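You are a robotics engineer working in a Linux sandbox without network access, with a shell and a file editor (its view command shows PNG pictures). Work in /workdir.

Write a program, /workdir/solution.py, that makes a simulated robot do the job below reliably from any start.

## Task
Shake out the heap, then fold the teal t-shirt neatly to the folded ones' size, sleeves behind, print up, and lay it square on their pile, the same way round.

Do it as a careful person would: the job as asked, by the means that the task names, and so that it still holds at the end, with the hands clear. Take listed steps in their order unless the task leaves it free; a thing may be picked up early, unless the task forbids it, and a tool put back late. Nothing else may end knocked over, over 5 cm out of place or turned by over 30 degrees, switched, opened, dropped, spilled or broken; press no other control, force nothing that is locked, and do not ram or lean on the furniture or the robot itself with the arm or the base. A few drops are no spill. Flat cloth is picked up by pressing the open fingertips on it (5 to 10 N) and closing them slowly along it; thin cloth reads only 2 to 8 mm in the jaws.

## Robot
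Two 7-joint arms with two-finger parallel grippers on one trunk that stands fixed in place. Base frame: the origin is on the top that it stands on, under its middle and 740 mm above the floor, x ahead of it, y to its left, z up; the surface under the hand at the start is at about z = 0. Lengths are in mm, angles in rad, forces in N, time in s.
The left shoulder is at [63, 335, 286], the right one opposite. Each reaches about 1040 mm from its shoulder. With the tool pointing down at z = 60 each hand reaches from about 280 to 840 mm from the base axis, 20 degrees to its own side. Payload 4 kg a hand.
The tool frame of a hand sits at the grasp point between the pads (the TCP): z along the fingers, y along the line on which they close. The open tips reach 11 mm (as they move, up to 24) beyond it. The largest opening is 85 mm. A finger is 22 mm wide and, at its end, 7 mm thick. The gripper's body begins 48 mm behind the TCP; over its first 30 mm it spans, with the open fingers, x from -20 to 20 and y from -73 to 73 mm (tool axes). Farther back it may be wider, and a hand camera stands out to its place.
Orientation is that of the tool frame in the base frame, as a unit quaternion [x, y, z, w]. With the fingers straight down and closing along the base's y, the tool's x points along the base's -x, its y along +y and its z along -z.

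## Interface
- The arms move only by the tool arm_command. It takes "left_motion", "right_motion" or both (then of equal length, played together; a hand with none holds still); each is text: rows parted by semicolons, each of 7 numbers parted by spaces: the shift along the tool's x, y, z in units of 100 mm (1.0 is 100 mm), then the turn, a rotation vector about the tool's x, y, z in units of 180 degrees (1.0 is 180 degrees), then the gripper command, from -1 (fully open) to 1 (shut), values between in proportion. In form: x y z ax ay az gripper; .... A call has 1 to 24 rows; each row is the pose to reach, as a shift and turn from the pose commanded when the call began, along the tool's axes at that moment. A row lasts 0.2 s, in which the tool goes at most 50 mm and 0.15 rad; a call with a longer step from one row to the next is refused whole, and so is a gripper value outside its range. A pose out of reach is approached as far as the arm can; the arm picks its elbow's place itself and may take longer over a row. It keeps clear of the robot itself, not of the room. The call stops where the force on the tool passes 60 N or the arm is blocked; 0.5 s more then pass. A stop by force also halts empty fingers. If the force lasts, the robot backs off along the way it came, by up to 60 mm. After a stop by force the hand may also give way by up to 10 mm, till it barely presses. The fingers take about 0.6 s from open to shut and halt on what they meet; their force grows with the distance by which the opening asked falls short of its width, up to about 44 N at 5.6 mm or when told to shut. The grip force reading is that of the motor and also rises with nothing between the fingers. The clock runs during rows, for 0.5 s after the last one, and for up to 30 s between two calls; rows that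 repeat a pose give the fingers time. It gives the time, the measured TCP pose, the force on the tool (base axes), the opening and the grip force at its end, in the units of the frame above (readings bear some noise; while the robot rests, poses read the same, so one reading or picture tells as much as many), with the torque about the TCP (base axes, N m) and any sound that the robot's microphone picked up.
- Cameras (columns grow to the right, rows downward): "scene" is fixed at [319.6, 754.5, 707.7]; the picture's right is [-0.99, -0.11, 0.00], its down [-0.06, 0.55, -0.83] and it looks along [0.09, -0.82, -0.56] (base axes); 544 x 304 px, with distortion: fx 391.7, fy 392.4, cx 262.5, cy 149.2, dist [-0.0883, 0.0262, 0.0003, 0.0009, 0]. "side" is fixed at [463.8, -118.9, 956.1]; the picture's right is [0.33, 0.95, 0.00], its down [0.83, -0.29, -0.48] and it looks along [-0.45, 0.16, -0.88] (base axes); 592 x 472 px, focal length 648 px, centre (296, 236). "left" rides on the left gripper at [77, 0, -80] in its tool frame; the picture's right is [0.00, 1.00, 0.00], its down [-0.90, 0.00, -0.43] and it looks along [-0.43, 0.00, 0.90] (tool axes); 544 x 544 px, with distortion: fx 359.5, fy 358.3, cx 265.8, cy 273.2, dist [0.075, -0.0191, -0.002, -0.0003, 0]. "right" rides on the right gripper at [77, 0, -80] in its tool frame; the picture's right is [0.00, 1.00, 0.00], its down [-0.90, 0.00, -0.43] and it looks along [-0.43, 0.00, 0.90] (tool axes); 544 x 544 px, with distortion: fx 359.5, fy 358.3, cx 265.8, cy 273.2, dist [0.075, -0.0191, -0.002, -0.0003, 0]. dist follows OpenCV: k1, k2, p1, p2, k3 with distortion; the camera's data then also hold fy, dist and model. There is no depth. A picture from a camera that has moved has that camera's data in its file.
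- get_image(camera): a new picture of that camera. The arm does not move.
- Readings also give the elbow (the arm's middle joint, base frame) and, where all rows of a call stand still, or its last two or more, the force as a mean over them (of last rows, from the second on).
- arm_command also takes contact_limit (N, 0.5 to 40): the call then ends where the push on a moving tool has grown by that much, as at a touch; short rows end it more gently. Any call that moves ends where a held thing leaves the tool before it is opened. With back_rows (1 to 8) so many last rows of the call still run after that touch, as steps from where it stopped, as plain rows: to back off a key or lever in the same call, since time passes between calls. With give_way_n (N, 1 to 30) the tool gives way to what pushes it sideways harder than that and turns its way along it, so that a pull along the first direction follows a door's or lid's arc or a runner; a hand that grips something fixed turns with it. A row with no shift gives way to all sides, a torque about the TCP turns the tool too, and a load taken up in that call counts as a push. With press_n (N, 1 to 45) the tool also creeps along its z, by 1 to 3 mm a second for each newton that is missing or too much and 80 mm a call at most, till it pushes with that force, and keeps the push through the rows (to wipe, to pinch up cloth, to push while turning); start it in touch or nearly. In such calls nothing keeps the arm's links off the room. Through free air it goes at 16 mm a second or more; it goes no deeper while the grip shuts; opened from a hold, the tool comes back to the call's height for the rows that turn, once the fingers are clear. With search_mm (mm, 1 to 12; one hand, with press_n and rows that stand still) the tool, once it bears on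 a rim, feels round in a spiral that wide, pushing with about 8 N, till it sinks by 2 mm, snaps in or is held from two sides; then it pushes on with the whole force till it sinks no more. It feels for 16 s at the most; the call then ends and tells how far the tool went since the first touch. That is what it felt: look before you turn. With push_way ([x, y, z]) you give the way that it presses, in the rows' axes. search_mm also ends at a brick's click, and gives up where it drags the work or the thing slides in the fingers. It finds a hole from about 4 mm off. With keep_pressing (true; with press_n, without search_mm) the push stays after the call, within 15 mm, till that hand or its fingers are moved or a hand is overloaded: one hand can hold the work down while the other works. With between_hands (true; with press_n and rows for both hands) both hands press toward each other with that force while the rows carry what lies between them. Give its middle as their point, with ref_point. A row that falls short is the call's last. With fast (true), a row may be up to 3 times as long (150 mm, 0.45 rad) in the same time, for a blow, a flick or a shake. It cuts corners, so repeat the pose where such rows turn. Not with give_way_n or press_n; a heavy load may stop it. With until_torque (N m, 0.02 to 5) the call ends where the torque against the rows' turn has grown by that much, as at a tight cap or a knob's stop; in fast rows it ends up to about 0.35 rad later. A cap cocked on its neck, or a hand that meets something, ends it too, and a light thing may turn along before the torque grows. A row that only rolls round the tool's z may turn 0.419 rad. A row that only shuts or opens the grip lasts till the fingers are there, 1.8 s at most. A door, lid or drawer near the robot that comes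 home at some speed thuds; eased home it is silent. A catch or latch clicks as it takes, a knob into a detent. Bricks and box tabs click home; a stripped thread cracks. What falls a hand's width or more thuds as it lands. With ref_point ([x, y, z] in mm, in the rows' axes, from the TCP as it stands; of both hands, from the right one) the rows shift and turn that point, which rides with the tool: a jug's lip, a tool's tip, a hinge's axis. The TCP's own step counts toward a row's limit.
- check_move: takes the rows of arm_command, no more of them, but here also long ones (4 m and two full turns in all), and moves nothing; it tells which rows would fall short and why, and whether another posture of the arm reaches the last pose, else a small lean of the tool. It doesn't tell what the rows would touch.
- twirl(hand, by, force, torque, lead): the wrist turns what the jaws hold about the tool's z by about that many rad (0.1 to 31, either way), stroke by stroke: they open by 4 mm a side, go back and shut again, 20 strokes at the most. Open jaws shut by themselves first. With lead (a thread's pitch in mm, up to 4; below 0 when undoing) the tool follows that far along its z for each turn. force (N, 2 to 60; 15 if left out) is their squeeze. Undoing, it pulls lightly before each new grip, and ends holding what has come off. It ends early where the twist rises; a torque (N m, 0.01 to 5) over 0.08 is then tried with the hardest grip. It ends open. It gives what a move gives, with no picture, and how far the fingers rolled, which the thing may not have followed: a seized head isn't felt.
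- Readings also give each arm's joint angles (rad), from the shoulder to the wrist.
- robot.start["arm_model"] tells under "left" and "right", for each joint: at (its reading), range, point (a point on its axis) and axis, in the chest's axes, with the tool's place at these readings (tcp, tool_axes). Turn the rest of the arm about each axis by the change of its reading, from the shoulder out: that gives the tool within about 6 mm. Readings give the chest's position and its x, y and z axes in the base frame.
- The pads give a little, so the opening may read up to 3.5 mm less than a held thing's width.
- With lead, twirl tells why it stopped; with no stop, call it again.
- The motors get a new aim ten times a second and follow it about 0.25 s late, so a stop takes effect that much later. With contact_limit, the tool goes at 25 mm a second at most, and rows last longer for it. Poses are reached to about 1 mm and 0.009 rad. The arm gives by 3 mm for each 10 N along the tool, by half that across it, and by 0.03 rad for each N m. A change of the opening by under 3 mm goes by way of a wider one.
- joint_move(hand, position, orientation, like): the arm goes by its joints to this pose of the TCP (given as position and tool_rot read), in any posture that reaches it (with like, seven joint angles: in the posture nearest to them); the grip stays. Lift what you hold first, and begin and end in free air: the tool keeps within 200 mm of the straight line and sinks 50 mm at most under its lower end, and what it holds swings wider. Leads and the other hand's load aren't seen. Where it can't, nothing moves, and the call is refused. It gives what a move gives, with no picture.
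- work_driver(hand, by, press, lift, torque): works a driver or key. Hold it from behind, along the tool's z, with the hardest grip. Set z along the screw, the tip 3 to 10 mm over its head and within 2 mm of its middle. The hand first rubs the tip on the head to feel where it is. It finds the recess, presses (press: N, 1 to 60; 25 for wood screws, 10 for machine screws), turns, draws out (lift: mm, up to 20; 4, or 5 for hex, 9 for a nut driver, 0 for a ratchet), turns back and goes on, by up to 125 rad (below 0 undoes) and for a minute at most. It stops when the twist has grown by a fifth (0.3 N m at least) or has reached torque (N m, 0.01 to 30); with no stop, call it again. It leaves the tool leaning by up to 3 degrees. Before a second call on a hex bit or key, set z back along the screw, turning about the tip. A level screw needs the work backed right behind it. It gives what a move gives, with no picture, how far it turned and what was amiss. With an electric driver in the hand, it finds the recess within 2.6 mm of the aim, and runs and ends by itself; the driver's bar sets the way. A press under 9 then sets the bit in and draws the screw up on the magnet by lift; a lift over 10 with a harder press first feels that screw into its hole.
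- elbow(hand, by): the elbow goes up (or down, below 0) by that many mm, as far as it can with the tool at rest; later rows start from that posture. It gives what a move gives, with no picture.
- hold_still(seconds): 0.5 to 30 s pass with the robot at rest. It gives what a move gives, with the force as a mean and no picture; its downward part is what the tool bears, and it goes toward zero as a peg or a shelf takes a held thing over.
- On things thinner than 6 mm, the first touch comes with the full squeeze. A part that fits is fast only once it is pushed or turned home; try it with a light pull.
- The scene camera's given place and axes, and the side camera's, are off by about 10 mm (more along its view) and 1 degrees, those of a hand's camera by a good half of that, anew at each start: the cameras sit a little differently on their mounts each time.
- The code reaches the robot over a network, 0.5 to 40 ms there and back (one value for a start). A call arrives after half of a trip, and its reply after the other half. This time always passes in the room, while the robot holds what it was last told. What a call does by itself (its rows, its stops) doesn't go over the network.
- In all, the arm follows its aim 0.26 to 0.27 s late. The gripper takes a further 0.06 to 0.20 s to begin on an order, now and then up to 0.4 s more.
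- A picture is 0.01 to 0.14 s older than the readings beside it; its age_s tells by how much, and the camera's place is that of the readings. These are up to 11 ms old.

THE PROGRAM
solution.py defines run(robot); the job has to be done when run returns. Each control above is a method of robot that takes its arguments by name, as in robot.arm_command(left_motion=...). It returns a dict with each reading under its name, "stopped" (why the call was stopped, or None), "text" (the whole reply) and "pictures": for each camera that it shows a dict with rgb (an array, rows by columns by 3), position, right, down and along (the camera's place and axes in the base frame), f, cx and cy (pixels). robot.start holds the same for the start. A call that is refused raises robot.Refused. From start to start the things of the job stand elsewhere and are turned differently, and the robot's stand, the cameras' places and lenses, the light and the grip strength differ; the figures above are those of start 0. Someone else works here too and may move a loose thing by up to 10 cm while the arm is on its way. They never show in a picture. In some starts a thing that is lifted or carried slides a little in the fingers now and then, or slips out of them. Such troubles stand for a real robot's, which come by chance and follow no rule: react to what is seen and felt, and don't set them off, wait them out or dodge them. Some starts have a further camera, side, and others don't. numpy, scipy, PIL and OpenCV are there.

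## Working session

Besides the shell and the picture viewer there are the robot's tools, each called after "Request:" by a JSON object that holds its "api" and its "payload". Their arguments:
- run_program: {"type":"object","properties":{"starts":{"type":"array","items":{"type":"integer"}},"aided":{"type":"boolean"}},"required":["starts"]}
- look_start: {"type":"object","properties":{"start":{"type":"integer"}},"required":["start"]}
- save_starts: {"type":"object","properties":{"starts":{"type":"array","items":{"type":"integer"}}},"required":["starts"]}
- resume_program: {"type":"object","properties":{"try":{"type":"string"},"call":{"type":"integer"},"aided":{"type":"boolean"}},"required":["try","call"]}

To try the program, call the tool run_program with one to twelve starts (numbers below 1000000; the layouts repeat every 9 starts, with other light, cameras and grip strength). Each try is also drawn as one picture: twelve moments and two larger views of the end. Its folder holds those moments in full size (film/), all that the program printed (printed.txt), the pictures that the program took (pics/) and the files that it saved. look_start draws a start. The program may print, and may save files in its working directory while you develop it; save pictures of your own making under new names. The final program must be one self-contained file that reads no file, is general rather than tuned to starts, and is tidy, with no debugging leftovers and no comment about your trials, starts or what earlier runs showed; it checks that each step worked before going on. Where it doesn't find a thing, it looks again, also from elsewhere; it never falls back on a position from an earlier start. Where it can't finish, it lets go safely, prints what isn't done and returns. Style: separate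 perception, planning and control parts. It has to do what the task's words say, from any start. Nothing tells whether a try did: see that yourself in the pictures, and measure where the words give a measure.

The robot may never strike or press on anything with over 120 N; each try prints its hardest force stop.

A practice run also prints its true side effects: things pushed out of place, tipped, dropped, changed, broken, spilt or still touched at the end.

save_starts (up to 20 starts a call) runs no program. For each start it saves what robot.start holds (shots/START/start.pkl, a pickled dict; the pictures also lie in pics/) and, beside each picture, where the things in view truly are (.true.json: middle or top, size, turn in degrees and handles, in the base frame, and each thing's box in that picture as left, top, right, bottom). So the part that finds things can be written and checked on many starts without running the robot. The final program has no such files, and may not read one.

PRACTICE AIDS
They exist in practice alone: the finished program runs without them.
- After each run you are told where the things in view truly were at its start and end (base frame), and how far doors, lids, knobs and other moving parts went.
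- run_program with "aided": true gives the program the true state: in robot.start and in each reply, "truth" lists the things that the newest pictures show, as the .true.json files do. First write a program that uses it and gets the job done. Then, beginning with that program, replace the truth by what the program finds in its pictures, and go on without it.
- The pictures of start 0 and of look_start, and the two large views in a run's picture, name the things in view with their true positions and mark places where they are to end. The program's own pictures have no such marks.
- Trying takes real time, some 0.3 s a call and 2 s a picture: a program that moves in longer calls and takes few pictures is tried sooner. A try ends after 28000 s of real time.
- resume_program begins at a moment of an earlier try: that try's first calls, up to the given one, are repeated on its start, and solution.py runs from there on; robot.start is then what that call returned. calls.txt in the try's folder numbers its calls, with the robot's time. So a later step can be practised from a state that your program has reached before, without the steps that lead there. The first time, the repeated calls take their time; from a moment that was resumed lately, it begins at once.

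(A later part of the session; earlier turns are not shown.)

```bash
cd /workdir && ls && wc -l src/*.py
```

```text
core.py
data.pkl
exp
exp1.py
exp2.py
old
pics
runs
shots
solution.py
src
start0
tools
view
   46 src/a_head.py
  155 src/b_see.py
  179 src/b_shirt.py
  172 src/c_arms.py
  329 src/d_plan.py
   89 src/dev.py
   19 src/dev_draw.py
    6 src/dev_log.py
  152 src/e_control.py
  225 src/f_task.py
 1372 total
```

```bash
cd /workdir && cat src/a_head.py src/b_see.py
```

```text
"""Shake out the teal t-shirt, fold it like the folded ones and lay it on their pile.

Lengths are in mm and angles in degrees, in the robot's base frame. A hand's pose is the
vector [x, y, z, yaw, lean_x, lean_y, opening]: at yaw -180 the jaws close along y and the hand
camera is on the far side; the lean tells which way and how far the wrist tips from upright.
"""
import itertools
from dataclasses import dataclass

import cv2
import numpy as np
from scipy import ndimage, optimize
from scipy.spatial.transform import Rotation

HANDS = ("left", "right")
SIDES = {"left": 1, "right": -1}


class Trouble(Exception):
    """A step did not work as planned."""


class Missed(Trouble):
    """A pinch caught no cloth; the shirt still lies as it did."""


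def heading(angle):
    return np.array([np.cos(np.radians(angle)), np.sin(np.radians(angle))])


def bearing(vector):
    return float(np.degrees(np.arctan2(vector[1], vector[0])))


def wrap(angle, period=360):
    return (angle + period / 2) % period - period / 2


def across(vector):
    return np.array([-vector[1], vector[0]])


def distance(a, b):
    return float(np.linalg.norm(np.subtract(a, b)))


# ------------------------------------------------------------------ perception: pictures

CELL = 2.0
MAP_ORIGIN = np.array([-100.0, -440.0])
MAP_POINTS = MAP_ORIGIN + CELL * np.moveaxis(np.indices((420, 600)), 0, -1)
MOUNT_SPREAD = np.array([3, 3, 7, 0.006, 0.006, 0.006])


class View:
    """A picture of the hand camera; mount corrects the camera's place and turn on the hand."""

    def __init__(self, picture, mount=(0,) * 6):
        axes = np.array([picture["right"], picture["down"], picture["along"]], float).T
        self.position = picture["position"] + axes @ mount[:3]
        self.axes = axes @ Rotation.from_rotvec(mount[3:]).as_matrix()
        self.focal = np.array([picture["f"], picture.get("fy", picture["f"])])
        self.middle = np.array([picture["cx"], picture["cy"]])
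        self.distortion = np.array(picture.get("dist", np.zeros(5)), float)
        self.rgb = picture["rgb"]

    def slopes(self, points, z):
        local = (np.insert(np.asarray(points, float), 2, z, axis=-1) - self.position) @ self.axes
        return np.clip(local[..., :2] / np.maximum(local[..., 2:], 1), -1.2, 1.2)

    def pixels(self, points, z):
        x, y = np.moveaxis(self.slopes(points, z), -1, 0)
        k1, k2, p1, p2, k3 = self.distortion
        r2 = x * x + y * y
        radial = 1 + r2 * (k1 + r2 * (k2 + r2 * k3))
        bent = np.stack([x * radial + 2 * p1 * x * y + p2 * (r2 + 2 * x * x),
                         y * radial + 2 * p2 * x * y + p1 * (r2 + 2 * y * y)], -1)
        return bent * self.focal + self.middle

    def on_plane(self, pixel, z):
        slopes = cv2.undistortPoints((np.reshape(pixel, (1, 1, 2)) - self.middle) / self.focal,
                                     np.eye(3), self.distortion)
        ray = self.axes @ np.r_[slopes.ravel(), 1]
        return (self.position + ray * (z - self.position[2]) / ray[2])[:2]

    def sees(self, points, z):
        """Which points are in the picture and not where the open fingers show."""
        pixels, slopes = self.pixels(points, z), self.slopes(points, z)
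        inside = ((pixels > 2) & (pixels < np.array(self.rgb.shape[1::-1]) - 3)).all(-1)
        return inside & ((slopes[..., 1] < 0.12) | (np.abs(slopes[..., 0]) < 0.3)) & (slopes[..., 1] < 0.65)

    def top_view(self, z):
        """The colours on the plane at height z as a map, and which of its cells were seen."""
        pixels = self.pixels(MAP_POINTS, z).astype(np.float32)
        smooth = cv2.GaussianBlur(self.rgb.astype(np.float32), (0, 0), 0.6)
        return cv2.remap(smooth, pixels, None, cv2.INTER_LINEAR), self.sees(MAP_POINTS, z)


def is_teal(colours):
    red, green, blue = np.moveaxis(colours.astype(np.float32), -1, 0)
    return (green > 1.22 * red + 4) & (blue < 1.5 * green)


def is_pink(colours):
    red, green, blue = np.moveaxis(colours.astype(np.float32), -1, 0)
    return (red > 1.25 * green + 10) & (blue > 0.88 * green)


def largest_part(mask):
    labels, count = ndimage.label(mask)
    if not count:
        return mask
    return ndimage.binary_fill_holes(labels == 1 + np.bincount(labels.ravel())[1:].argmax())


def flower_pixel(view):
    """Where the picture shows the round pink flower of a shirt other than the teal one, or None."""
    smooth = cv2.GaussianBlur(view.rgb, (0, 0), 1)
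    pink = ndimage.binary_opening(ndimage.binary_fill_holes(is_pink(smooth)), iterations=5)
    labels, _ = ndimage.label(pink)
    on_teal = np.unique(labels[ndimage.binary_dilation(ndimage.binary_opening(is_teal(smooth), iterations=4),
                                                       iterations=9)])
    pixels = np.argwhere(largest_part(pink & ~np.isin(labels, on_teal)))[:, ::-1]
    if len(pixels) < 400:
        return None
    small, large = np.linalg.eigvalsh(np.cov(pixels.T))
    return pixels.mean(0) if small > 0.5 * large else None


def calibrate(pictures):
    """The camera's mount and the flower's place, from pictures of the pile taken all round."""
    sightings = [(picture, flower_pixel(View(picture))) for picture in pictures]
    sightings = [(picture, pixel) for picture, pixel in sightings if pixel is not None]
    if len(sightings) < 3:
        return None

    def errors(guess):
        mount, flower = guess[:6] * MOUNT_SPREAD, guess[6:]
        misses = [View(picture, mount).pixels(flower[:2], flower[2]) - pixel for picture, pixel in sightings]
        return np.r_[np.ravel(misses) / 0.5, guess[:6]]

    first = View(sightings[0][0]).on_plane(sightings[0][1], 0)
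    found = optimize.least_squares(errors, np.r_[np.zeros(6), first, 0])
    return (found.x[:6] * MOUNT_SPREAD, found.x[6:]) if found.cost < 25 else None


@dataclass
class Box:
    """A rectangle on the table; length runs along its angle."""
    centre: np.ndarray
    angle: float
    length: float
    width: float

    def point(self, along, aside=0):
        return self.centre + along * heading(self.angle) + aside * heading(self.angle + 90)

    def local(self, points):
        return (points - self.centre) @ np.array([heading(self.angle), heading(self.angle + 90)]).T


def side_direction(mask, near):
    """Of the four directions in which a rectangular mask's sides run, the nearest to this one."""
    _, _, angle = cv2.minAreaRect(MAP_POINTS[mask].astype(np.float32))
    return near + wrap(angle - near, 90)


def fit_box(mask, rough_angle):
    """The box of a folded shirt, squared by its two long sides."""
    points = MAP_POINTS[mask]
    box = Box(points.mean(0), rough_angle, 0, 0)
    for _ in range(4):
        along, aside = box.local(points).T
        low, high = np.percentile(along, [0.3, 99.7])
        levels = np.linspace(low, high, 21)[3:-4]
        sides = np.array([np.percentile(aside[np.abs(along - level) < 4], [0.5, 99.5]) for level in levels])
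        slope, _ = np.polyfit(levels, sides.mean(1), 1)
        box = Box(box.point((low + high) / 2, np.median(sides.mean(1))), box.angle + np.degrees(np.arctan(slope)),
                  high - low + CELL, np.median(np.diff(sides)) + CELL)
    return box


def find_pile(view, top):
    """The top folded shirt as a box whose angle points to the neck, or None."""
    pixel = flower_pixel(view)
    if pixel is None:
        return None
    flower = view.on_plane(pixel, top)
    colours, seen = view.top_view(top)
    red, green, blue = np.moveaxis(np.log(colours + 8), -1, 0)
    tint = cv2.GaussianBlur(np.dstack([red - green, blue - green]), (0, 0), 0.7)
    radius = np.linalg.norm(MAP_POINTS - flower, axis=-1)
    cloth = np.median(tint[seen & (radius > 45) & (radius < 80)], axis=0)
    table = np.median(tint[seen & (radius > 180) & (radius < 260)], axis=0)
    like_cloth = np.linalg.norm(tint - cloth, axis=-1) < 0.55 * distance(cloth, table)
    mask = largest_part(ndimage.binary_opening(like_cloth & seen | (radius < 70), iterations=2))
    if (ndimage.binary_dilation(mask, iterations=2) & ~seen).any():
        return None
    return fit_box(mask, side_direction(mask, bearing(MAP_POINTS[mask].mean(0) - flower)))
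```

```bash
cd /workdir && cat src/b_shirt.py src/c_arms.py
```

```text
# ------------------------------------------------------------------ perception: the shirt

# The shirt's cut as (along, aside) from the middle of its hem; the other half mirrors it.
CUT = {"hem": (0, 161), "armpit": (263, 161), "cuff": (250, 205), "sleeve": (345, 245),
       "shoulder": (397, 133), "collar": (437, 52), "nape": (422, 0)}
CUT_FLOWER = np.array([308.0, 0.0])
FLOWER_FROM_NECK = CUT["collar"][0] - CUT_FLOWER[0]
WHOLE_FLOWER = 2000
CUT_ORIGIN = np.array([-500.0, -700.0])


def depth_map(mask, cell):
    """Distance from the mask's outline, positive inside."""
    inside, outside = (cv2.distanceTransform(part.astype(np.uint8), cv2.DIST_L2, 5) for part in (mask, ~mask))
    return cell * np.where(mask, inside - 0.5, 0.5 - outside)


def look_up(grid, origin, cell, points):
    return ndimage.map_coordinates(grid, np.moveaxis((points - origin) / cell, -1, 0), order=1, mode="nearest")


def draw_cut():
    half = np.array(list(CUT.values()), float)
    outline = (np.r_[half, half[::-1] * [1, -1]] - CUT_ORIGIN) / CELL
    return cv2.fillPoly(np.zeros((700, 700), np.uint8), [np.int32(outline[:, ::-1].round())], 1) > 0


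CUT_MASK = draw_cut()
CUT_AREA = CUT_MASK.sum() * CELL ** 2
CUT_DEPTH = depth_map(CUT_MASK, CELL)


def cut_depth(points):
    return look_up(CUT_DEPTH, CUT_ORIGIN, CELL, points)


@dataclass
class Corner:
    point: np.ndarray
    inward: np.ndarray
    angle: float


class Outline:
    """The shirt's silhouette on the table map, its corners, and what shows of its pink flower."""

    def __init__(self, mask, pink):
        self.mask = mask
        self.points = MAP_POINTS[mask]
        self.centre = self.points.mean(0)
        self.cover = len(self.points) * CELL ** 2 / CUT_AREA
        self.depths = depth_map(mask, CELL)
        self.flower_area = (pink & mask).sum() * CELL ** 2
        self.flower = MAP_POINTS[pink & mask].mean(0) if self.flower_area > 300 else None
        contours, _ = cv2.findContours(mask.astype(np.uint8), cv2.RETR_EXTERNAL, cv2.CHAIN_APPROX_NONE)
        ring = MAP_ORIGIN + CELL * max(contours, key=len)[:, 0, ::-1]
        ring = np.r_[ring, ring[:1]]
        run = np.r_[0, np.cumsum(np.linalg.norm(np.diff(ring, axis=0), axis=1))]
        self.edge = np.stack([np.interp(np.arange(0, run[-1], CELL), run, axis) for axis in ring.T], 1)
        self.span = 2 * cv2.minEnclosingCircle(self.edge.astype(np.float32))[1]
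        self.corners = self.find_corners()

    def depth(self, points):
        return look_up(self.depths, MAP_ORIGIN, CELL, np.atleast_2d(points))

    def find_corners(self, reach=15):
        legs = [np.roll(self.edge, step, 0) - self.edge for step in (reach, -reach)]
        back, ahead = (leg / np.maximum(np.linalg.norm(leg, axis=1, keepdims=True), 1e-6) for leg in legs)
        angles = np.degrees(np.arccos(np.clip((back * ahead).sum(1), -1, 1)))
        inward = (back + ahead) / np.maximum(np.linalg.norm(back + ahead, axis=1, keepdims=True), 1e-6)
        angles[self.depth(self.edge + 10 * inward) < 1] = 180
        angles = ndimage.gaussian_filter1d(angles, 1, mode="wrap")
        tips = (angles == ndimage.minimum_filter1d(angles, 2 * reach + 1, mode="wrap")) & (angles < 150)
        return [Corner(self.edge[k], inward[k], angles[k]) for k in np.flatnonzero(tips)]


def find_shirt(views, z):
    """The shirt's outline from one or more views, and the points where it may go on unseen."""
    teal = pink = seen = np.zeros(MAP_POINTS.shape[:2], bool)
    for view in views:
        colours, visible = view.top_view(z)
        teal = teal | is_teal(colours) & visible & ~seen
        pink = pink | is_pink(colours) & visible & ~seen
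        seen = seen | visible
    teal = largest_part(ndimage.binary_opening(teal))
    if teal.sum() * CELL ** 2 < 0.03 * CUT_AREA:
        return None, []
    pink = ndimage.binary_opening(pink, iterations=2) & ndimage.binary_closing(
        teal, np.ones((9, 9)), iterations=4)
    mask = largest_part(teal | ndimage.binary_dilation(pink, iterations=2))
    return Outline(mask, pink), MAP_POINTS[ndimage.binary_dilation(mask) & ~seen]


def hem_misfit(outline, frame):
    """How unlike a hem the stretch of outline across the frame's start is: a hem has no notch, two
    parallel sides lead from it to a wider part, and any print lies in line with its middle."""
    ends = [frame.point(0, side * frame.width / 2) for side in (1, -1)]
    edge = np.abs(outline.depth(np.linspace(*ends, 21)[2:-2]))
    steps = np.arange(20, 151, 10)[:, None]
    sides = min(sum(np.abs(outline.depth(end + steps * heading(frame.angle + skew))).mean() for end in ends)
                for skew in range(-18, 19, 6))
    along, aside = frame.local(outline.points).T
    bulge = np.abs(aside[along < 120]).max() - frame.width / 2
    flower = CUT_FLOWER if outline.flower is None else frame.local(outline.flower)
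    misplaced = max(abs(flower[1]) - 50, 0) + max(150 - flower[0], 0)
    if edge.max() > 60:
        return np.inf
    return 8 * (edge.max() - edge.mean()) + 2 * sides + bulge + misplaced - 0.3 * np.ptp(aside) - 300 * outline.cover


def find_hem(outline):
    """If both corners of the hem show: a frame that starts midway between them and points to the neck."""
    frames = [Box((first.point + second.point) / 2, bearing(across(second.point - first.point)), 0,
                  distance(first.point, second.point)) for first, second in itertools.permutations(outline.corners, 2)]
    rated = [(hem_misfit(outline, frame), frame) for frame in frames
             if 220 < frame.width < 360 and frame.local(outline.centre)[0] > 0]
    misfit, frame = min(rated, key=lambda pair: pair[0], default=(np.inf, None))
    return frame if misfit < -150 else None


def hem_corner(outline, hem, side):
    return min(outline.corners, key=lambda corner: distance(corner.point, hem.point(0, side * hem.width / 2)))


def sleeve_corner(outline, hem, side):
    """The most outlying corner on one side of the upper part, or None."""
    spots = [(hem.local(corner.point) * [1, side], corner) for corner in outline.corners]
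    rated = [(aside + 0.3 * along - 0.3 * corner.angle, corner) for (along, aside), corner in spots
             if along > 180 and aside > 100]
    return max(rated, key=lambda pair: pair[0], default=(0, None))[1]


def print_is_up(outline, hem):
    """Whether the print side is up at the hem; None where the chest is folded over and hides it.
    A flower that shows only in part is taken to be on a fold."""
    if outline.flower_area > WHOLE_FLOWER:
        return True
    return False if outline.flower is not None or hem.local(outline.points)[:, 0].max() > 345 else None


def side_profile(outline, frame, side):
    """How far the silhouette reaches to one side of the frame, from the hem up to the shoulder."""
    along, aside = frame.local(outline.points).T
    return np.array([np.max(side * aside[np.abs(along - level) < 12], initial=0) for level in range(25, 390, 24)])


def flat_frame(outline, hem):
    """If the shirt lies flat, print down and with its neck toward the robot: its frame, which
    starts in the middle of the hem. Otherwise None."""
    if hem is None or outline.cover < 0.82 or outline.flower is not None or abs(wrap(hem.angle - 180)) > 15:
        return None
    angle = bearing(outline.centre - hem.centre)
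    body = fit_box(outline.mask & (hem.local(MAP_POINTS)[..., 0] < 235), angle)
    frame = Box(body.point(-body.length / 2), angle, 0, body.width)
    needed = [frame.point(along, side * aside) for side in (1, -1) for along, aside in (
        (20, 0), (25, 70), (35, 135), (100, 140), (200, 142), (345, 145), (370, 115), (400, 52), (398, 0))]
    stray = cut_depth(frame.local(outline.points)).min()
    return frame if outline.depth(np.array(needed)).min() > -2 and stray > -30 else None


def neat_box(outline, angle, length, width):
    """The silhouette's box if the shirt fills it and it has about this size; otherwise None."""
    box = fit_box(outline.mask, angle)
    filled = outline.cover * CUT_AREA / (box.length * box.width)
    stray = np.abs(box.local(outline.points)[:, 1]).max() - box.width / 2
    fits = abs(box.length - length) < 0.11 * length and abs(box.width - width) < 0.14 * width
    return box if fits and filled > 0.86 and stray < 20 else None


def find_package(outline, pile):
    """If the shirt lies folded like those on the pile, print up: its box, pointing to the neck."""
    if outline.flower_area > WHOLE_FLOWER:
        for near in (pile.angle - 10, pile.angle - 70):
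            box = neat_box(outline, side_direction(outline.mask, near), pile.length + 5, pile.width + 8)
            if box and distance(box.point(box.length / 2 - FLOWER_FROM_NECK), outline.flower) < 28:
                return box
    return None


# ------------------------------------------------------------------ planning: arms

FRONT_WALL, RIGHT_WALL = 728, -432
SHELF_EDGE = np.array([515, 685])
POLE = np.array([[20, 0, 50, 60], [-20, 0, 170, 35], [-60, 0, 290, 35], [-100, 0, 410, 35]])
HAND_BALLS = np.array([[0, 0, -10, 20], [0, 28, -65, 30], [0, -28, -65, 30], [0, 0, -125, 45],
                       [0, 0, -190, 45], [0, 0, -250, 48], [0, 0, -310, 50],
                       [80, 0, -88, 22], [62, 0, -175, 32]])
FINGER_REACH = 24
ELBOW_BULGE = 48
ELBOW_Y = {"left": 335, "right": -225}


def pose(point, z, yaw=-180, lean=(0, 0), opening=0):
    return np.array([point[0], point[1], z, yaw, lean[0], lean[1], opening], float)


def tool_axes(poses):
    flat = np.radians(np.reshape(poses, (-1, 7)))
    zero = np.zeros(len(flat))
    tilt = Rotation.from_rotvec(np.c_[-flat[:, 5], flat[:, 4], zero])
    turn = Rotation.from_rotvec(np.c_[zero, zero, flat[:, 3]])
    axes = (tilt * turn).as_matrix() @ np.diag([-1.0, 1.0, -1.0])
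    return axes.reshape(np.shape(poses)[:-1] + (3, 3))


def tips_at(point, z, yaw, lean, opening=0):
    """The pose that puts the fingertips at this point and height."""
    result = pose(point, z, yaw, lean, opening)
    result[:3] -= FINGER_REACH * tool_axes(result)[:, 2]
    return result


def shifted(start, shift, opening=None):
    result = np.array(start, float)
    result[:3] += shift
    if opening is not None:
        result[6] = opening
    return result


def legs(routes, first, end=None):
    return {hand: route[first:end] for hand, route in routes.items()}


def subdivide(routes, step, turn):
    """Fills in the hands' routes (arrays [..., waypoint, 7]) in step with each other."""
    spans = {hand: np.diff(route, axis=-2) for hand, route in routes.items()}
    sizes = [np.maximum(np.linalg.norm(span[..., :3], axis=-1) / step,
                        np.linalg.norm(span[..., 3:6], axis=-1) / turn) for span in spans.values()]
    counts = np.max([size.reshape(-1, size.shape[-1]).max(0) for size in sizes], axis=0)
    counts = np.maximum(np.ceil(counts), 1).astype(int)
    leg = np.repeat(np.arange(len(counts)), counts)
    part = np.concatenate([np.arange(1, n + 1) / n for n in counts])[:, None]
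    return {hand: routes[hand][..., leg, :] + part * spans[hand][..., leg, :] for hand in routes}


class Arm:
    """Kinematics of one arm, for many postures at once; its body is a chain of balls."""

    def __init__(self, model, chest):
        self.rest = np.array(model["at"])
        self.limits = np.array(model["range"]).T
        self.points = np.array(model["point"]) + chest
        self.axes = np.array(model["axis"]) / np.linalg.norm(model["axis"], axis=1)[:, None]
        self.skews = np.array([np.cross(np.eye(3), axis) for axis in self.axes])
        self.tcp = np.array(model["tcp"]) + chest
        self.tool = np.array(model["tool_axes"]).T
        self.radii = np.r_[[50] * 3, [48] * 6, [52], [44] * 3, HAND_BALLS[:, 3]]
        self.bulge = ELBOW_BULGE * (np.arange(len(self.radii)) == 9)

    def forward(self, joints):
        turn = np.tile(np.eye(3), (len(joints), 1, 1))
        shift = np.zeros((len(joints), 3))
        points, axes = [], []
        for k, angle in enumerate((joints - self.rest).T[:, :, None, None]):
            points.append(turn @ self.points[k] + shift)
            axes.append(turn @ self.axes[k])
            skew = self.skews[k]
            turn = turn @ (np.eye(3) + np.sin(angle) * skew + (1 - np.cos(angle)) * (skew @ skew))
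            shift = points[k] - turn @ self.points[k]
        return turn @ self.tcp + shift, turn @ self.tool, np.stack(points, 1), np.stack(axes, 1)

    def solve(self, joints, poses, rounds):
        """The nearest postures that reach the poses, and by how much they miss them."""
        wanted = tool_axes(poses)
        for left in range(rounds, -1, -1):
            tcp, tool, points, axes = self.forward(joints)
            twist = np.cross(tool, wanted, axis=1).sum(2) / 2
            error = np.c_[(poses[:, :3] - tcp) / 300, twist]
            if left:
                rates = np.concatenate([np.cross(axes, tcp[:, None] - points) / 300, axes], 2)
                gram = rates.transpose(0, 2, 1) @ rates + 1e-3 * np.eye(6)
                change = (rates @ np.linalg.solve(gram, error[..., None]))[..., 0]
                change /= np.maximum(1, np.abs(change).max(1, keepdims=True) / 0.4)
                joints = np.clip(joints + change, self.limits[0] + 0.04, self.limits[1] - 0.04)
        return joints, 300 * np.linalg.norm(error, axis=1)

    def balls(self, joints):
        tcp, tool, points, _ = self.forward(joints)
        shoulder, elbow, wrist = (points[:, None, k] for k in (1, 3, 5))
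        return np.concatenate([
            shoulder * [1, 1, 0] + np.array([50, 130, 210])[:, None] * [0, 0, 1],
            shoulder + np.linspace(0, 1, 7)[:, None] * (elbow - shoulder),
            elbow + np.linspace(0.25, 0.75, 3)[:, None] * (wrist - elbow),
            tcp[:, None] + HAND_BALLS[:, :3] @ tool.transpose(0, 2, 1)], 1)

    def follow(self, joints, paths, fixtures):
        """Balls along each path [option, step, 7], and each path's least clearance from the room
        and from the fixtures, which are balls too."""
        joints = np.tile(joints, (len(paths), 1))
        balls, reached = [], np.ones(len(paths), bool)
        for poses in paths.transpose(1, 0, 2):
            joints, miss = self.solve(joints, poses, 3)
            reached &= miss < 6
            balls.append(self.balls(joints))
        balls = np.stack(balls, 1)
        shelf = np.linalg.norm(np.maximum(SHELF_EDGE - balls[..., ::2], 0), axis=-1)
        fixed = (np.linalg.norm(balls[..., None, :] - fixtures[:, :3], axis=-1) - fixtures[:, 3]).min(-1)
        room = np.min([FRONT_WALL - balls[..., 0], balls[..., 1] - RIGHT_WALL - self.bulge, shelf, fixed], 0)
        own = (np.linalg.norm(balls[:, :, 13:, None] - balls[:, :, None, :7], axis=-1)
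               - self.radii[13:, None] - self.radii[:7]).min((1, 2, 3))
        clearance = np.minimum((room - self.radii).min((1, 2)), own)
        return balls, np.where(reached, clearance, -np.inf)

    def posture(self, target, elbow_y):
        """The posture for a pose in which the elbow stands on top, as near to this y as it can."""
        wrist = target[:3] + tool_axes(target) @ HAND_BALLS[6, :3]
        base = np.radians(bearing(wrist - self.points[1])) * self.axes[0, 2]
        seeds = np.array([[base + swivel, 0.4, -swivel, 1.6, 0, 1.1, 0] for swivel in np.linspace(-1, 1, 21)])
        joints, miss = self.solve(seeds, np.tile(target, (len(seeds), 1)), 30)
        return joints[np.argmin(np.abs(self.forward(joints)[2][:, 3, 1] - elbow_y) + 20 * miss)]


class RoutePlanner:
    """Picks, out of several ways to do a move, the cheapest that keeps both arms clear."""

    def __init__(self, start):
        chest = np.array(start["chest position"], float)
        self.arms = {hand: Arm(start["arm_model"][hand], chest) for hand in HANDS}

    def choose(self, joints, poses, options):
        """options: for each moving hand a list of (cost, waypoints). Gives (cost, routes) or None."""
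        length = len(next(iter(options.values()))[0][1])
        offered = {hand: options.get(hand, [(0, [poses[hand]] * length)]) for hand in HANDS}
        routes = {hand: np.array([[poses[hand], *way] for _, way in offered[hand]]) for hand in HANDS}
        paths = subdivide(routes, 50, 17)
        balls, clear, ranked = {}, {}, {}
        for hand, other in (HANDS, HANDS[::-1]):
            column = np.c_[self.arms[other].balls(joints[other][None])[0, :4], [55] * 4]
            balls[hand], clear[hand] = self.arms[hand].follow(joints[hand], paths[hand], np.r_[POLE, column])
            costs = np.array([cost for cost, _ in offered[hand]]) + self.crowding(clear[hand])
            ranked[hand] = [(costs[k], k) for k in np.flatnonzero(clear[hand] > 0)]
        reach = self.arms["left"].radii[:, None] + self.arms["right"].radii
        best = None
        for (cost_l, i), (cost_r, j) in sorted(itertools.product(ranked["left"], ranked["right"]),
                                               key=lambda pair: pair[0][0] + pair[1][0]):
            if best and best[0] <= cost_l + cost_r:
                break
            gaps = np.linalg.norm(balls["left"][i][:, :, None] - balls["right"][j][:, None], axis=-1)
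            gap = (gaps - reach).min() - 5
            cost = cost_l + cost_r + self.crowding(gap)
            if gap > 0 and (best is None or cost < best[0]):
                picks = {"left": i, "right": j}
                best = cost, {hand: routes[hand][picks[hand], 1:] for hand in options}
        return best

    @staticmethod
    def crowding(clearance):
        return 1.5 * np.clip(25 - clearance, 0, 25)
```

```bash
cd /workdir && cat src/d_plan.py
```

```text
# ------------------------------------------------------------------ planning: moves

UP = np.array([0, 0, 1.0])
PINCH_OPENING, BRUSH_OPENING = 30, 46
PARKED = pose((440, -160), 240, opening=PINCH_OPENING)
WORK_MIDDLE = np.array([410, 120])
HANG_X, HANG_Z = 360, 480
LAY_END_X = 588
WIDEST_HOLD = 540
PILE_PADDING = 9
TOW_INSET = 14
FOLD_ROLL = 15
HALF_FOLD_LIFT, HEM_SLIDE, HALF_FOLD_HEM_X = 200, 100, 460


@dataclass
class Grip:
    """A place to pinch: the jaws close along the axis, or turned from it by one of the turns."""
    point: np.ndarray
    axis: float
    top: float = 2
    turns: tuple = (0,)


def camera_over(point, height, yaw=-180):
    """The pose in which the hand camera looks down on the point from this height."""
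    result = pose(point, height, yaw, 15 * heading(yaw), 85)
    result[:3] -= tool_axes(result) @ [77, 0, -80]
    return result


def round_trip(point):
    """Poses from which the hand camera sees the point from three sides."""
    return [pose(point + (140, -45), 430, -260, opening=85), pose(point + (140, 35), 430, -100, opening=85),
            pose(point + (50, 35), 270, -180, (-12, 0), 85)]


def pinch_poses(grip):
    """(cost, pose just over the cloth) for every way of taking a grip; both tips land together."""
    for turn, half_turns in itertools.product(grip.turns, range(-2, 3)):
        yaw = wrap(grip.axis + turn - 90, 180) + 180 * half_turns
        for lean in (0, 10, -10, 18, -18, 26, -26) if -320 < yaw < -40 else ():
            cost = 0.5 * abs(turn) + 0.6 * abs(lean) + 0.03 * abs(yaw + 170)
            yield cost, tips_at(grip.point, grip.top + 10, yaw, lean * heading(yaw), PINCH_OPENING)


def backed_off(start, by, opening=None):
    return shifted(start, -by * tool_axes(start)[:, 2], opening)


def pick_and_carry(grip, carries):
    """Routes that come down on the grip and go on by each of carries(pose), with their costs."""
    return [(cost + extra, [backed_off(at, 80), at, *way])
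            for cost, at in pinch_poses(grip) for extra, way in carries(at)]


def hold_middle(spread):
    return max(WORK_MIDDLE[1], spread / 2 - 65)


def lift_options(grips):
    """Both hands take their grips and raise them side by side, the left hand to the left."""
    line = grips["left"].point - grips["right"].point
    spread, turn = np.linalg.norm(line), wrap(90 - bearing(line))

    def lift(side):
        def carries(at):
            yaw = np.clip(at[3] + turn, -280, -80)
            hanging = pose((HANG_X, hold_middle(spread) + side * spread / 2), HANG_Z, yaw)
            yield 0.3 * abs(yaw - at[3] - turn), [shifted(at, 70 * UP, 0), hanging]
        return carries

    return {hand: pick_and_carry(grips[hand], lift(side)) for hand, side in SIDES.items()}


def lay_options(held, first_x, hanging):
    """The shirt, which hangs down by this much, touches down near the robot and is drawn out away
    from it. In the last three waypoints the opened fingers brush the edge that they held flat."""
    spread = held["left"][1] - held["right"][1]
    options = {}
    for hand, side in SIDES.items():
        y, yaw = hold_middle(spread) + side * spread / 2, held[hand][3]
        options[hand] = [(0.3 * (abs(inward) - back), [
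            pose((first_x, y), HANG_Z + 5, yaw, (0, inward)),
            pose((first_x + 15, y), hanging, yaw, (0, inward)),
            pose((0.5 * (first_x + LAY_END_X), y), hanging / 2, yaw),
            tips_at((LAY_END_X - 50, y), 30, yaw, (back, 0)),
            tips_at((LAY_END_X, y), 9, yaw, (back, 0)),
            *(tips_at((LAY_END_X + ahead, y), z - 0.45 * back, yaw, (back, 0), BRUSH_OPENING)
              for ahead, z in ((-4, 3), (30, 3), (55, 13)))])
            for inward, back in itertools.product((0, 12, -12), (0, -10, -20))]
    return options


def toss_options(grip):
    """The left hand alone takes a grip and raises the shirt clear of the table."""
    def carries(at):
        yield 0, [shifted(at, 130 * UP, 0), pose((400, 110), 400, -180, (-20, 0)),
                  pose((430, 110), 570, -180, (-45, 0))]
    return {"left": pick_and_carry(grip, carries)}


def trail_options():
    """The shirt that hangs from the left hand is drawn out in a line across the table."""
    return {"left": [(0, [pose((430, first_y), 480, -180, (-35, 0)), pose((430, 230), 170, -180, (-10, 0)),
                          tips_at((430, 410), 10, -180, (0, 0))]) for first_y in (-40, 0, 40)]}


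def set_down_options(poses, holding):
    """Hands that still hold cloth lower it over the free middle of the table; the others give way."""
    options = {}
    for hand, side in SIDES.items():
        start = poses[hand]
        if hand in holding:
            ends = [pose(start[:2] + share * (WORK_MIDDLE - start[:2]), 90, start[3]) for share in (1, 0.7, 0.4, 0)]
        else:
            ends = [shifted(start, (0, side * away, 0)) for away in (0, 80, 160)]
        options[hand] = [(10 * rank, [shifted(end, max(start[2] - end[2], 0) / 2 * UP), end])
                         for rank, end in enumerate(ends)]
    return options


def fold_options(grips, ends, rises, top, draw=0, lift=0):
    """Each hand draws its grip back and up, carries it over in an arch and sets it down at its end.
    It turns along with the cloth as far as it can, so that the edge in its jaws falls forward and
    lies flat. The last waypoint takes the empty hand away."""
    def arch(hand):
        ahead = bearing(ends[hand] - grips[hand].point)

        def carries(at):
            start = shifted(at, np.r_[-draw * heading(ahead), lift - 10], 0)
            for forward, aside in itertools.product((36, 30, 24, 12, 0, -18), (0, 15, -15)):
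                lean = forward * heading(ahead) + aside * heading(ahead + 90)
                end = tips_at(ends[hand], top + 6 + 0.3 * abs(forward), at[3], lean)
                way = [shifted(start + (end - start) * (1 - np.cos(angle)) / 2, rises[hand] * np.sin(angle) * UP)
                       for angle in np.linspace(0, np.pi, 9)[not lift:]]
                yield 0.8 * (36 - forward) + 0.4 * abs(aside), [*way, backed_off(end, 60, PINCH_OPENING)]
        return carries

    return {hand: pick_and_carry(grips[hand], arch(hand)) for hand in HANDS}


def tow_course(start, angle, pile, top, run_up, short):
    """(place, height, neck direction) for the folded edge on its way round to the pile's neck end
    and straight onto the pile, where it stops short of home by that much."""
    home = TOW_INSET + short - pile.length / 2
    along, aside = pile.local(start)
    if abs(aside) < 70:
        lane = np.linspace(along, home, 4)
        return [(start, top + 25, angle), (pile.point(lane[1], aside / 3), top + 35, pile.angle),
                (pile.point(lane[2]), top + 30, pile.angle), (pile.point(home), top + 16, pile.angle)]
    entry = pile.point(run_up, -50)
    turned = min(angle, -60)
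    return [(start + 10 * heading(angle + 150), 55, angle - 5),
            (start + 0.3 * (entry - start), 85, 0.25 * angle + 0.75 * turned),
            (start + 0.7 * (entry - start), 90, turned),
            (entry, top + 70, pile.angle - 55),
            (pile.point(run_up - 30, 15), top + 80, pile.angle - 20),
            (pile.point(run_up - 110, 5), top + 70, pile.angle),
            (pile.point(home + 50), top + 40, pile.angle),
            (pile.point(home), top + 16, pile.angle)]


def tow_options(grips, package, pile, top, run_up, short):
    """One hand or both tow the folded shirt by its folded edge. Its far end trails, which keeps
    the folds shut. The last two waypoints take the empty hands away."""
    middle = np.mean([grip.point for grip in grips.values()], axis=0)
    course = tow_course(middle, package.angle, pile, top, run_up, short)
    shares = np.linspace(0, 1, len(course))
    leans = {"left": ([(0, 0), (15, 0), (10, 15)], [size * heading(pile.angle + 90) for size in (0, 12, 24)]),
             "right": ([size * heading(way) for size in (42, 50, 58) for way in (-105, -85)],
                       [size * heading(way) for size in (25, 37) for way in (-55, -30, -5)])}

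    def tow(hand):
        aside = (grips[hand].point - middle) @ heading(package.angle + 90)

        def carries(at):
            for far, last in itertools.product(*leans[hand]) if abs(wrap(at[3] - package.angle + 90)) < 60 else ():
                lean = np.array([np.interp(shares, (0, 0.35, 0.62, 0.9), ends)
                                 for ends in np.transpose([at[4:6], far, far, last])]).T
                way = [tips_at(place + aside * heading(angle + 90), z, at[3] + wrap(angle - package.angle), tilt)
                       for (place, z, angle), tilt in zip(course, lean)]
                away = tips_at(pile.point(80, 1.5 * aside), top + 140, way[-1][3], far, PINCH_OPENING)
                yield 0.3 * np.linalg.norm([far, last], axis=1).sum(), [
                    *way, backed_off(way[-1], 55, PINCH_OPENING), away]
        return carries

    return {hand: pick_and_carry(grip, tow(hand)) for hand, grip in grips.items()}


# ------------------------------------------------------------------ planning: where to take hold

def both_ways(first, second):
    return [{"left": first, "right": second}, {"left": second, "right": first}]


def tip_grip(corner, axis, deeper):
    """A grip with both fingertips on the cloth of a corner."""
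    return Grip(corner.point + (24 + deeper) * corner.inward, axis, 6, (0, 30, -30, 60, -60, 90))


def pair_grips(outline, pair, deeper):
    """Grips on two corners. Where an edge runs between them the jaws close across it and close
    to it, so that it stands up between them and comes to lie flat either way up."""
    grips = []
    for corner, other in (pair, pair[::-1]):
        line = bearing(other.point - corner.point)
        off_line = wrap(bearing(corner.inward) - line)
        inward = heading(line + 90 * np.sign(off_line))
        probes = corner.point + 19 * heading(line) + np.arange(20, -20, -1)[:, None] * inward
        outside = outline.depth(probes) < 0
        if 65 < corner.angle < 125 and abs(abs(off_line) - corner.angle / 2) < 25 and outside[-1] > outside[0]:
            edge = probes[outside.argmax()]
            grips.append(Grip(edge + (15 + deeper) * inward, bearing(inward), 2, (0, 20, -20, 40, -40)))
        else:
            grips.append(tip_grip(corner, line + 90, deeper))
    return grips


def were_held(corners, last_ends):
    return [any(distance(corner.point, end) < 70 for end in last_ends) for corner in corners]


def promise(outline, pair, last_ends):
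    """Sharp corners far apart are likely true corners; cloth on both sides of them hangs folded.
    Best is a corner that was just held, with one that hung from it by the length of an edge."""
    first, second = pair
    span, bluntness = distance(first.point, second.point), first.angle + second.angle
    held = sum(were_held(pair, last_ends))
    if held == 1:
        return 1000 + abs(first.point[0] - second.point[0]) - abs(span - 310) - 2 * bluntness
    share = np.mean((outline.points - first.point) @ across(second.point - first.point) > 0)
    return span - 1.5 * bluntness - 150 * min(share, 1 - share) - 150 * held


def print_down_first(outline, ways, print_up):
    """Of the two ways to share grips between the hands: those that may lay the print down, and the rest."""
    if print_up is None:
        return ways, []
    left, right = (ways[0][hand].point for hand in HANDS)
    turns_over = (outline.centre - right) @ across(left - right) < 0
    first, second = ways if turns_over == print_up else ways[::-1]
    return [first], [second]


def opening_holds(outline, hem, last_ends, deeper):
    """Two-handed holds that should open the shirt further, the most promising first, as (whether it
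    is on the hem, ways to share its grips between the hands). The hem is taken so that the print
    will go down; a hold on one side brings the hem round to where that can be done."""
    def ways(pair):
        return both_ways(*pair_grips(outline, pair, deeper))

    if hem:
        corners = [hem_corner(outline, hem, side) for side in (1, -1)]
        sides = [(corner, sleeve_corner(outline, hem, side)) for corner, side in zip(corners, (1, -1))]
        named = [(pair is corners, print_down_first(outline, ways(pair), print_is_up(outline, hem)))
                 for pair in (corners, *sides) if pair[1] and not all(were_held(pair, last_ends))]
        for rank, on_hem in ((0, True), (0, False), (1, False), (1, True)):
            yield on_hem, [way for kind, ranked in named if kind == on_hem for way in ranked[rank]]
    pairs = [pair for pair in itertools.combinations(outline.corners, 2) if distance(pair[0].point, pair[1].point) > 190]
    for pair in sorted(pairs, key=lambda pair: -promise(outline, pair, last_ends))[:6]:
        yield False, ways(pair)


def lone_grips(outline, deeper):
    """Single grips, the sharpest and most outlying corner first."""
    ranked = sorted(outline.corners, key=lambda corner: corner.angle - 0.5 * distance(corner.point, outline.centre))
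    return [tip_grip(corner, bearing(corner.inward), 3 * deeper) for corner in ranked]


def edge_grip(outline, near, inward, inset, top, turns=(0,)):
    """A grip across the silhouette's edge where that passes this point."""
    probes = near + np.arange(-45, 46)[:, None] * heading(inward)
    inside = np.min([outline.depth(probes + aside * heading(inward + 90)) for aside in (-6, 6)], 0) > 0
    if inside[0] or not inside.any():
        raise Trouble("an edge of the shirt is not in its place")
    return Grip(probes[inside.argmax()] + inset * heading(inward), inward, top, turns)


def side_grips(outline, frame, side, deeper):
    """Grips on one side edge of the flat shirt: at the hem and far out on the sleeve."""
    inward = frame.angle - 90 * side
    hem = edge_grip(outline, frame.point(22 + deeper, side * frame.width / 2), inward, 16 + deeper, 2, (0, 20, -20))
    along, aside = frame.local(outline.points).T
    fit = (outline.depth(outline.points) > 14 + deeper) & (along > 320) & (along < 380)
    score = np.where(fit, side * aside + 0.3 * along, -np.inf)
    return hem, Grip(outline.points[score.argmax()], inward, 4, (0, 20, -20, 40, -40))


def end_grips(outline, box, end, spread, inset, top):
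    """Grips side by side on the box's front (1) or back (-1) end, whichever faces the robot."""
    inward = box.angle + 90 + 90 * end
    return {hand: edge_grip(outline, box.point(end * (box.length / 2 - 10), -end * side * spread / 2),
                            inward, inset, top) for hand, side in SIDES.items()}


def side_fold_choices(outline, frame, side, creases, deeper):
    """Ways to fold one side in. creases: how far from the frame's middle the fold is to run, at
    the hem and at the sleeve."""
    grips = side_grips(outline, frame, side, deeper)
    spots = [frame.local(grip.point) for grip in grips]
    ends = [frame.point(along, side * (2 * crease + FOLD_ROLL) - aside)
            for (along, aside), crease in zip(spots, creases)]
    rises = [0.37 * distance(grip.point, end) for grip, end in zip(grips, ends)]
    return [[fold_options(*way, 4) for way in zip(both_ways(*grips), both_ways(*ends), both_ways(*rises))]]


def half_fold_choices(outline, strip, length, deeper):
    """Ways to fold the strip's neck end over its hem, so that it gets this length. The neck end is
    first drawn back and lifted; the hem slides after it, which leaves the hands room to turn."""
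    grips = end_grips(outline, strip, 1, strip.width - 48, 14 + deeper, 6)
    spots = {hand: strip.local(grip.point) for hand, grip in grips.items()}
    needed = np.clip(strip.point(-strip.length / 2)[0] - HALF_FOLD_HEM_X - HEM_SLIDE, 0, 80)
    for draw in (needed, needed / 2, 0):
        ends = {hand: strip.point(strip.length - along - 2 * length - FOLD_ROLL + draw + HEM_SLIDE, aside)
                for hand, (along, aside) in spots.items()}
        yield [fold_options(grips, ends, dict.fromkeys(HANDS, 40), 16, draw, HALF_FOLD_LIFT)]


def tow_choices(outline, package, pile, top, deeper):
    """Ways to tow the folded shirt home: with both hands as far as they reach, or with the left."""
    under = top if distance(package.point(-package.length / 2), pile.centre) < pile.length / 2 + 20 else 0
    for short, spread, run_up in itertools.product((0, 10, 45, 90), (130, 105), (210, 170)) if not under else ():
        grips = end_grips(outline, package, -1, spread, 17 + deeper, 14)
        yield [tow_options(grips, package, pile, top, run_up, short)]
    grip = edge_grip(outline, package.point(-package.length / 2), package.angle, 17 + deeper, under + 14)
    yield [tow_options({"left": grip}, package, pile, top, 260, 0)]
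```

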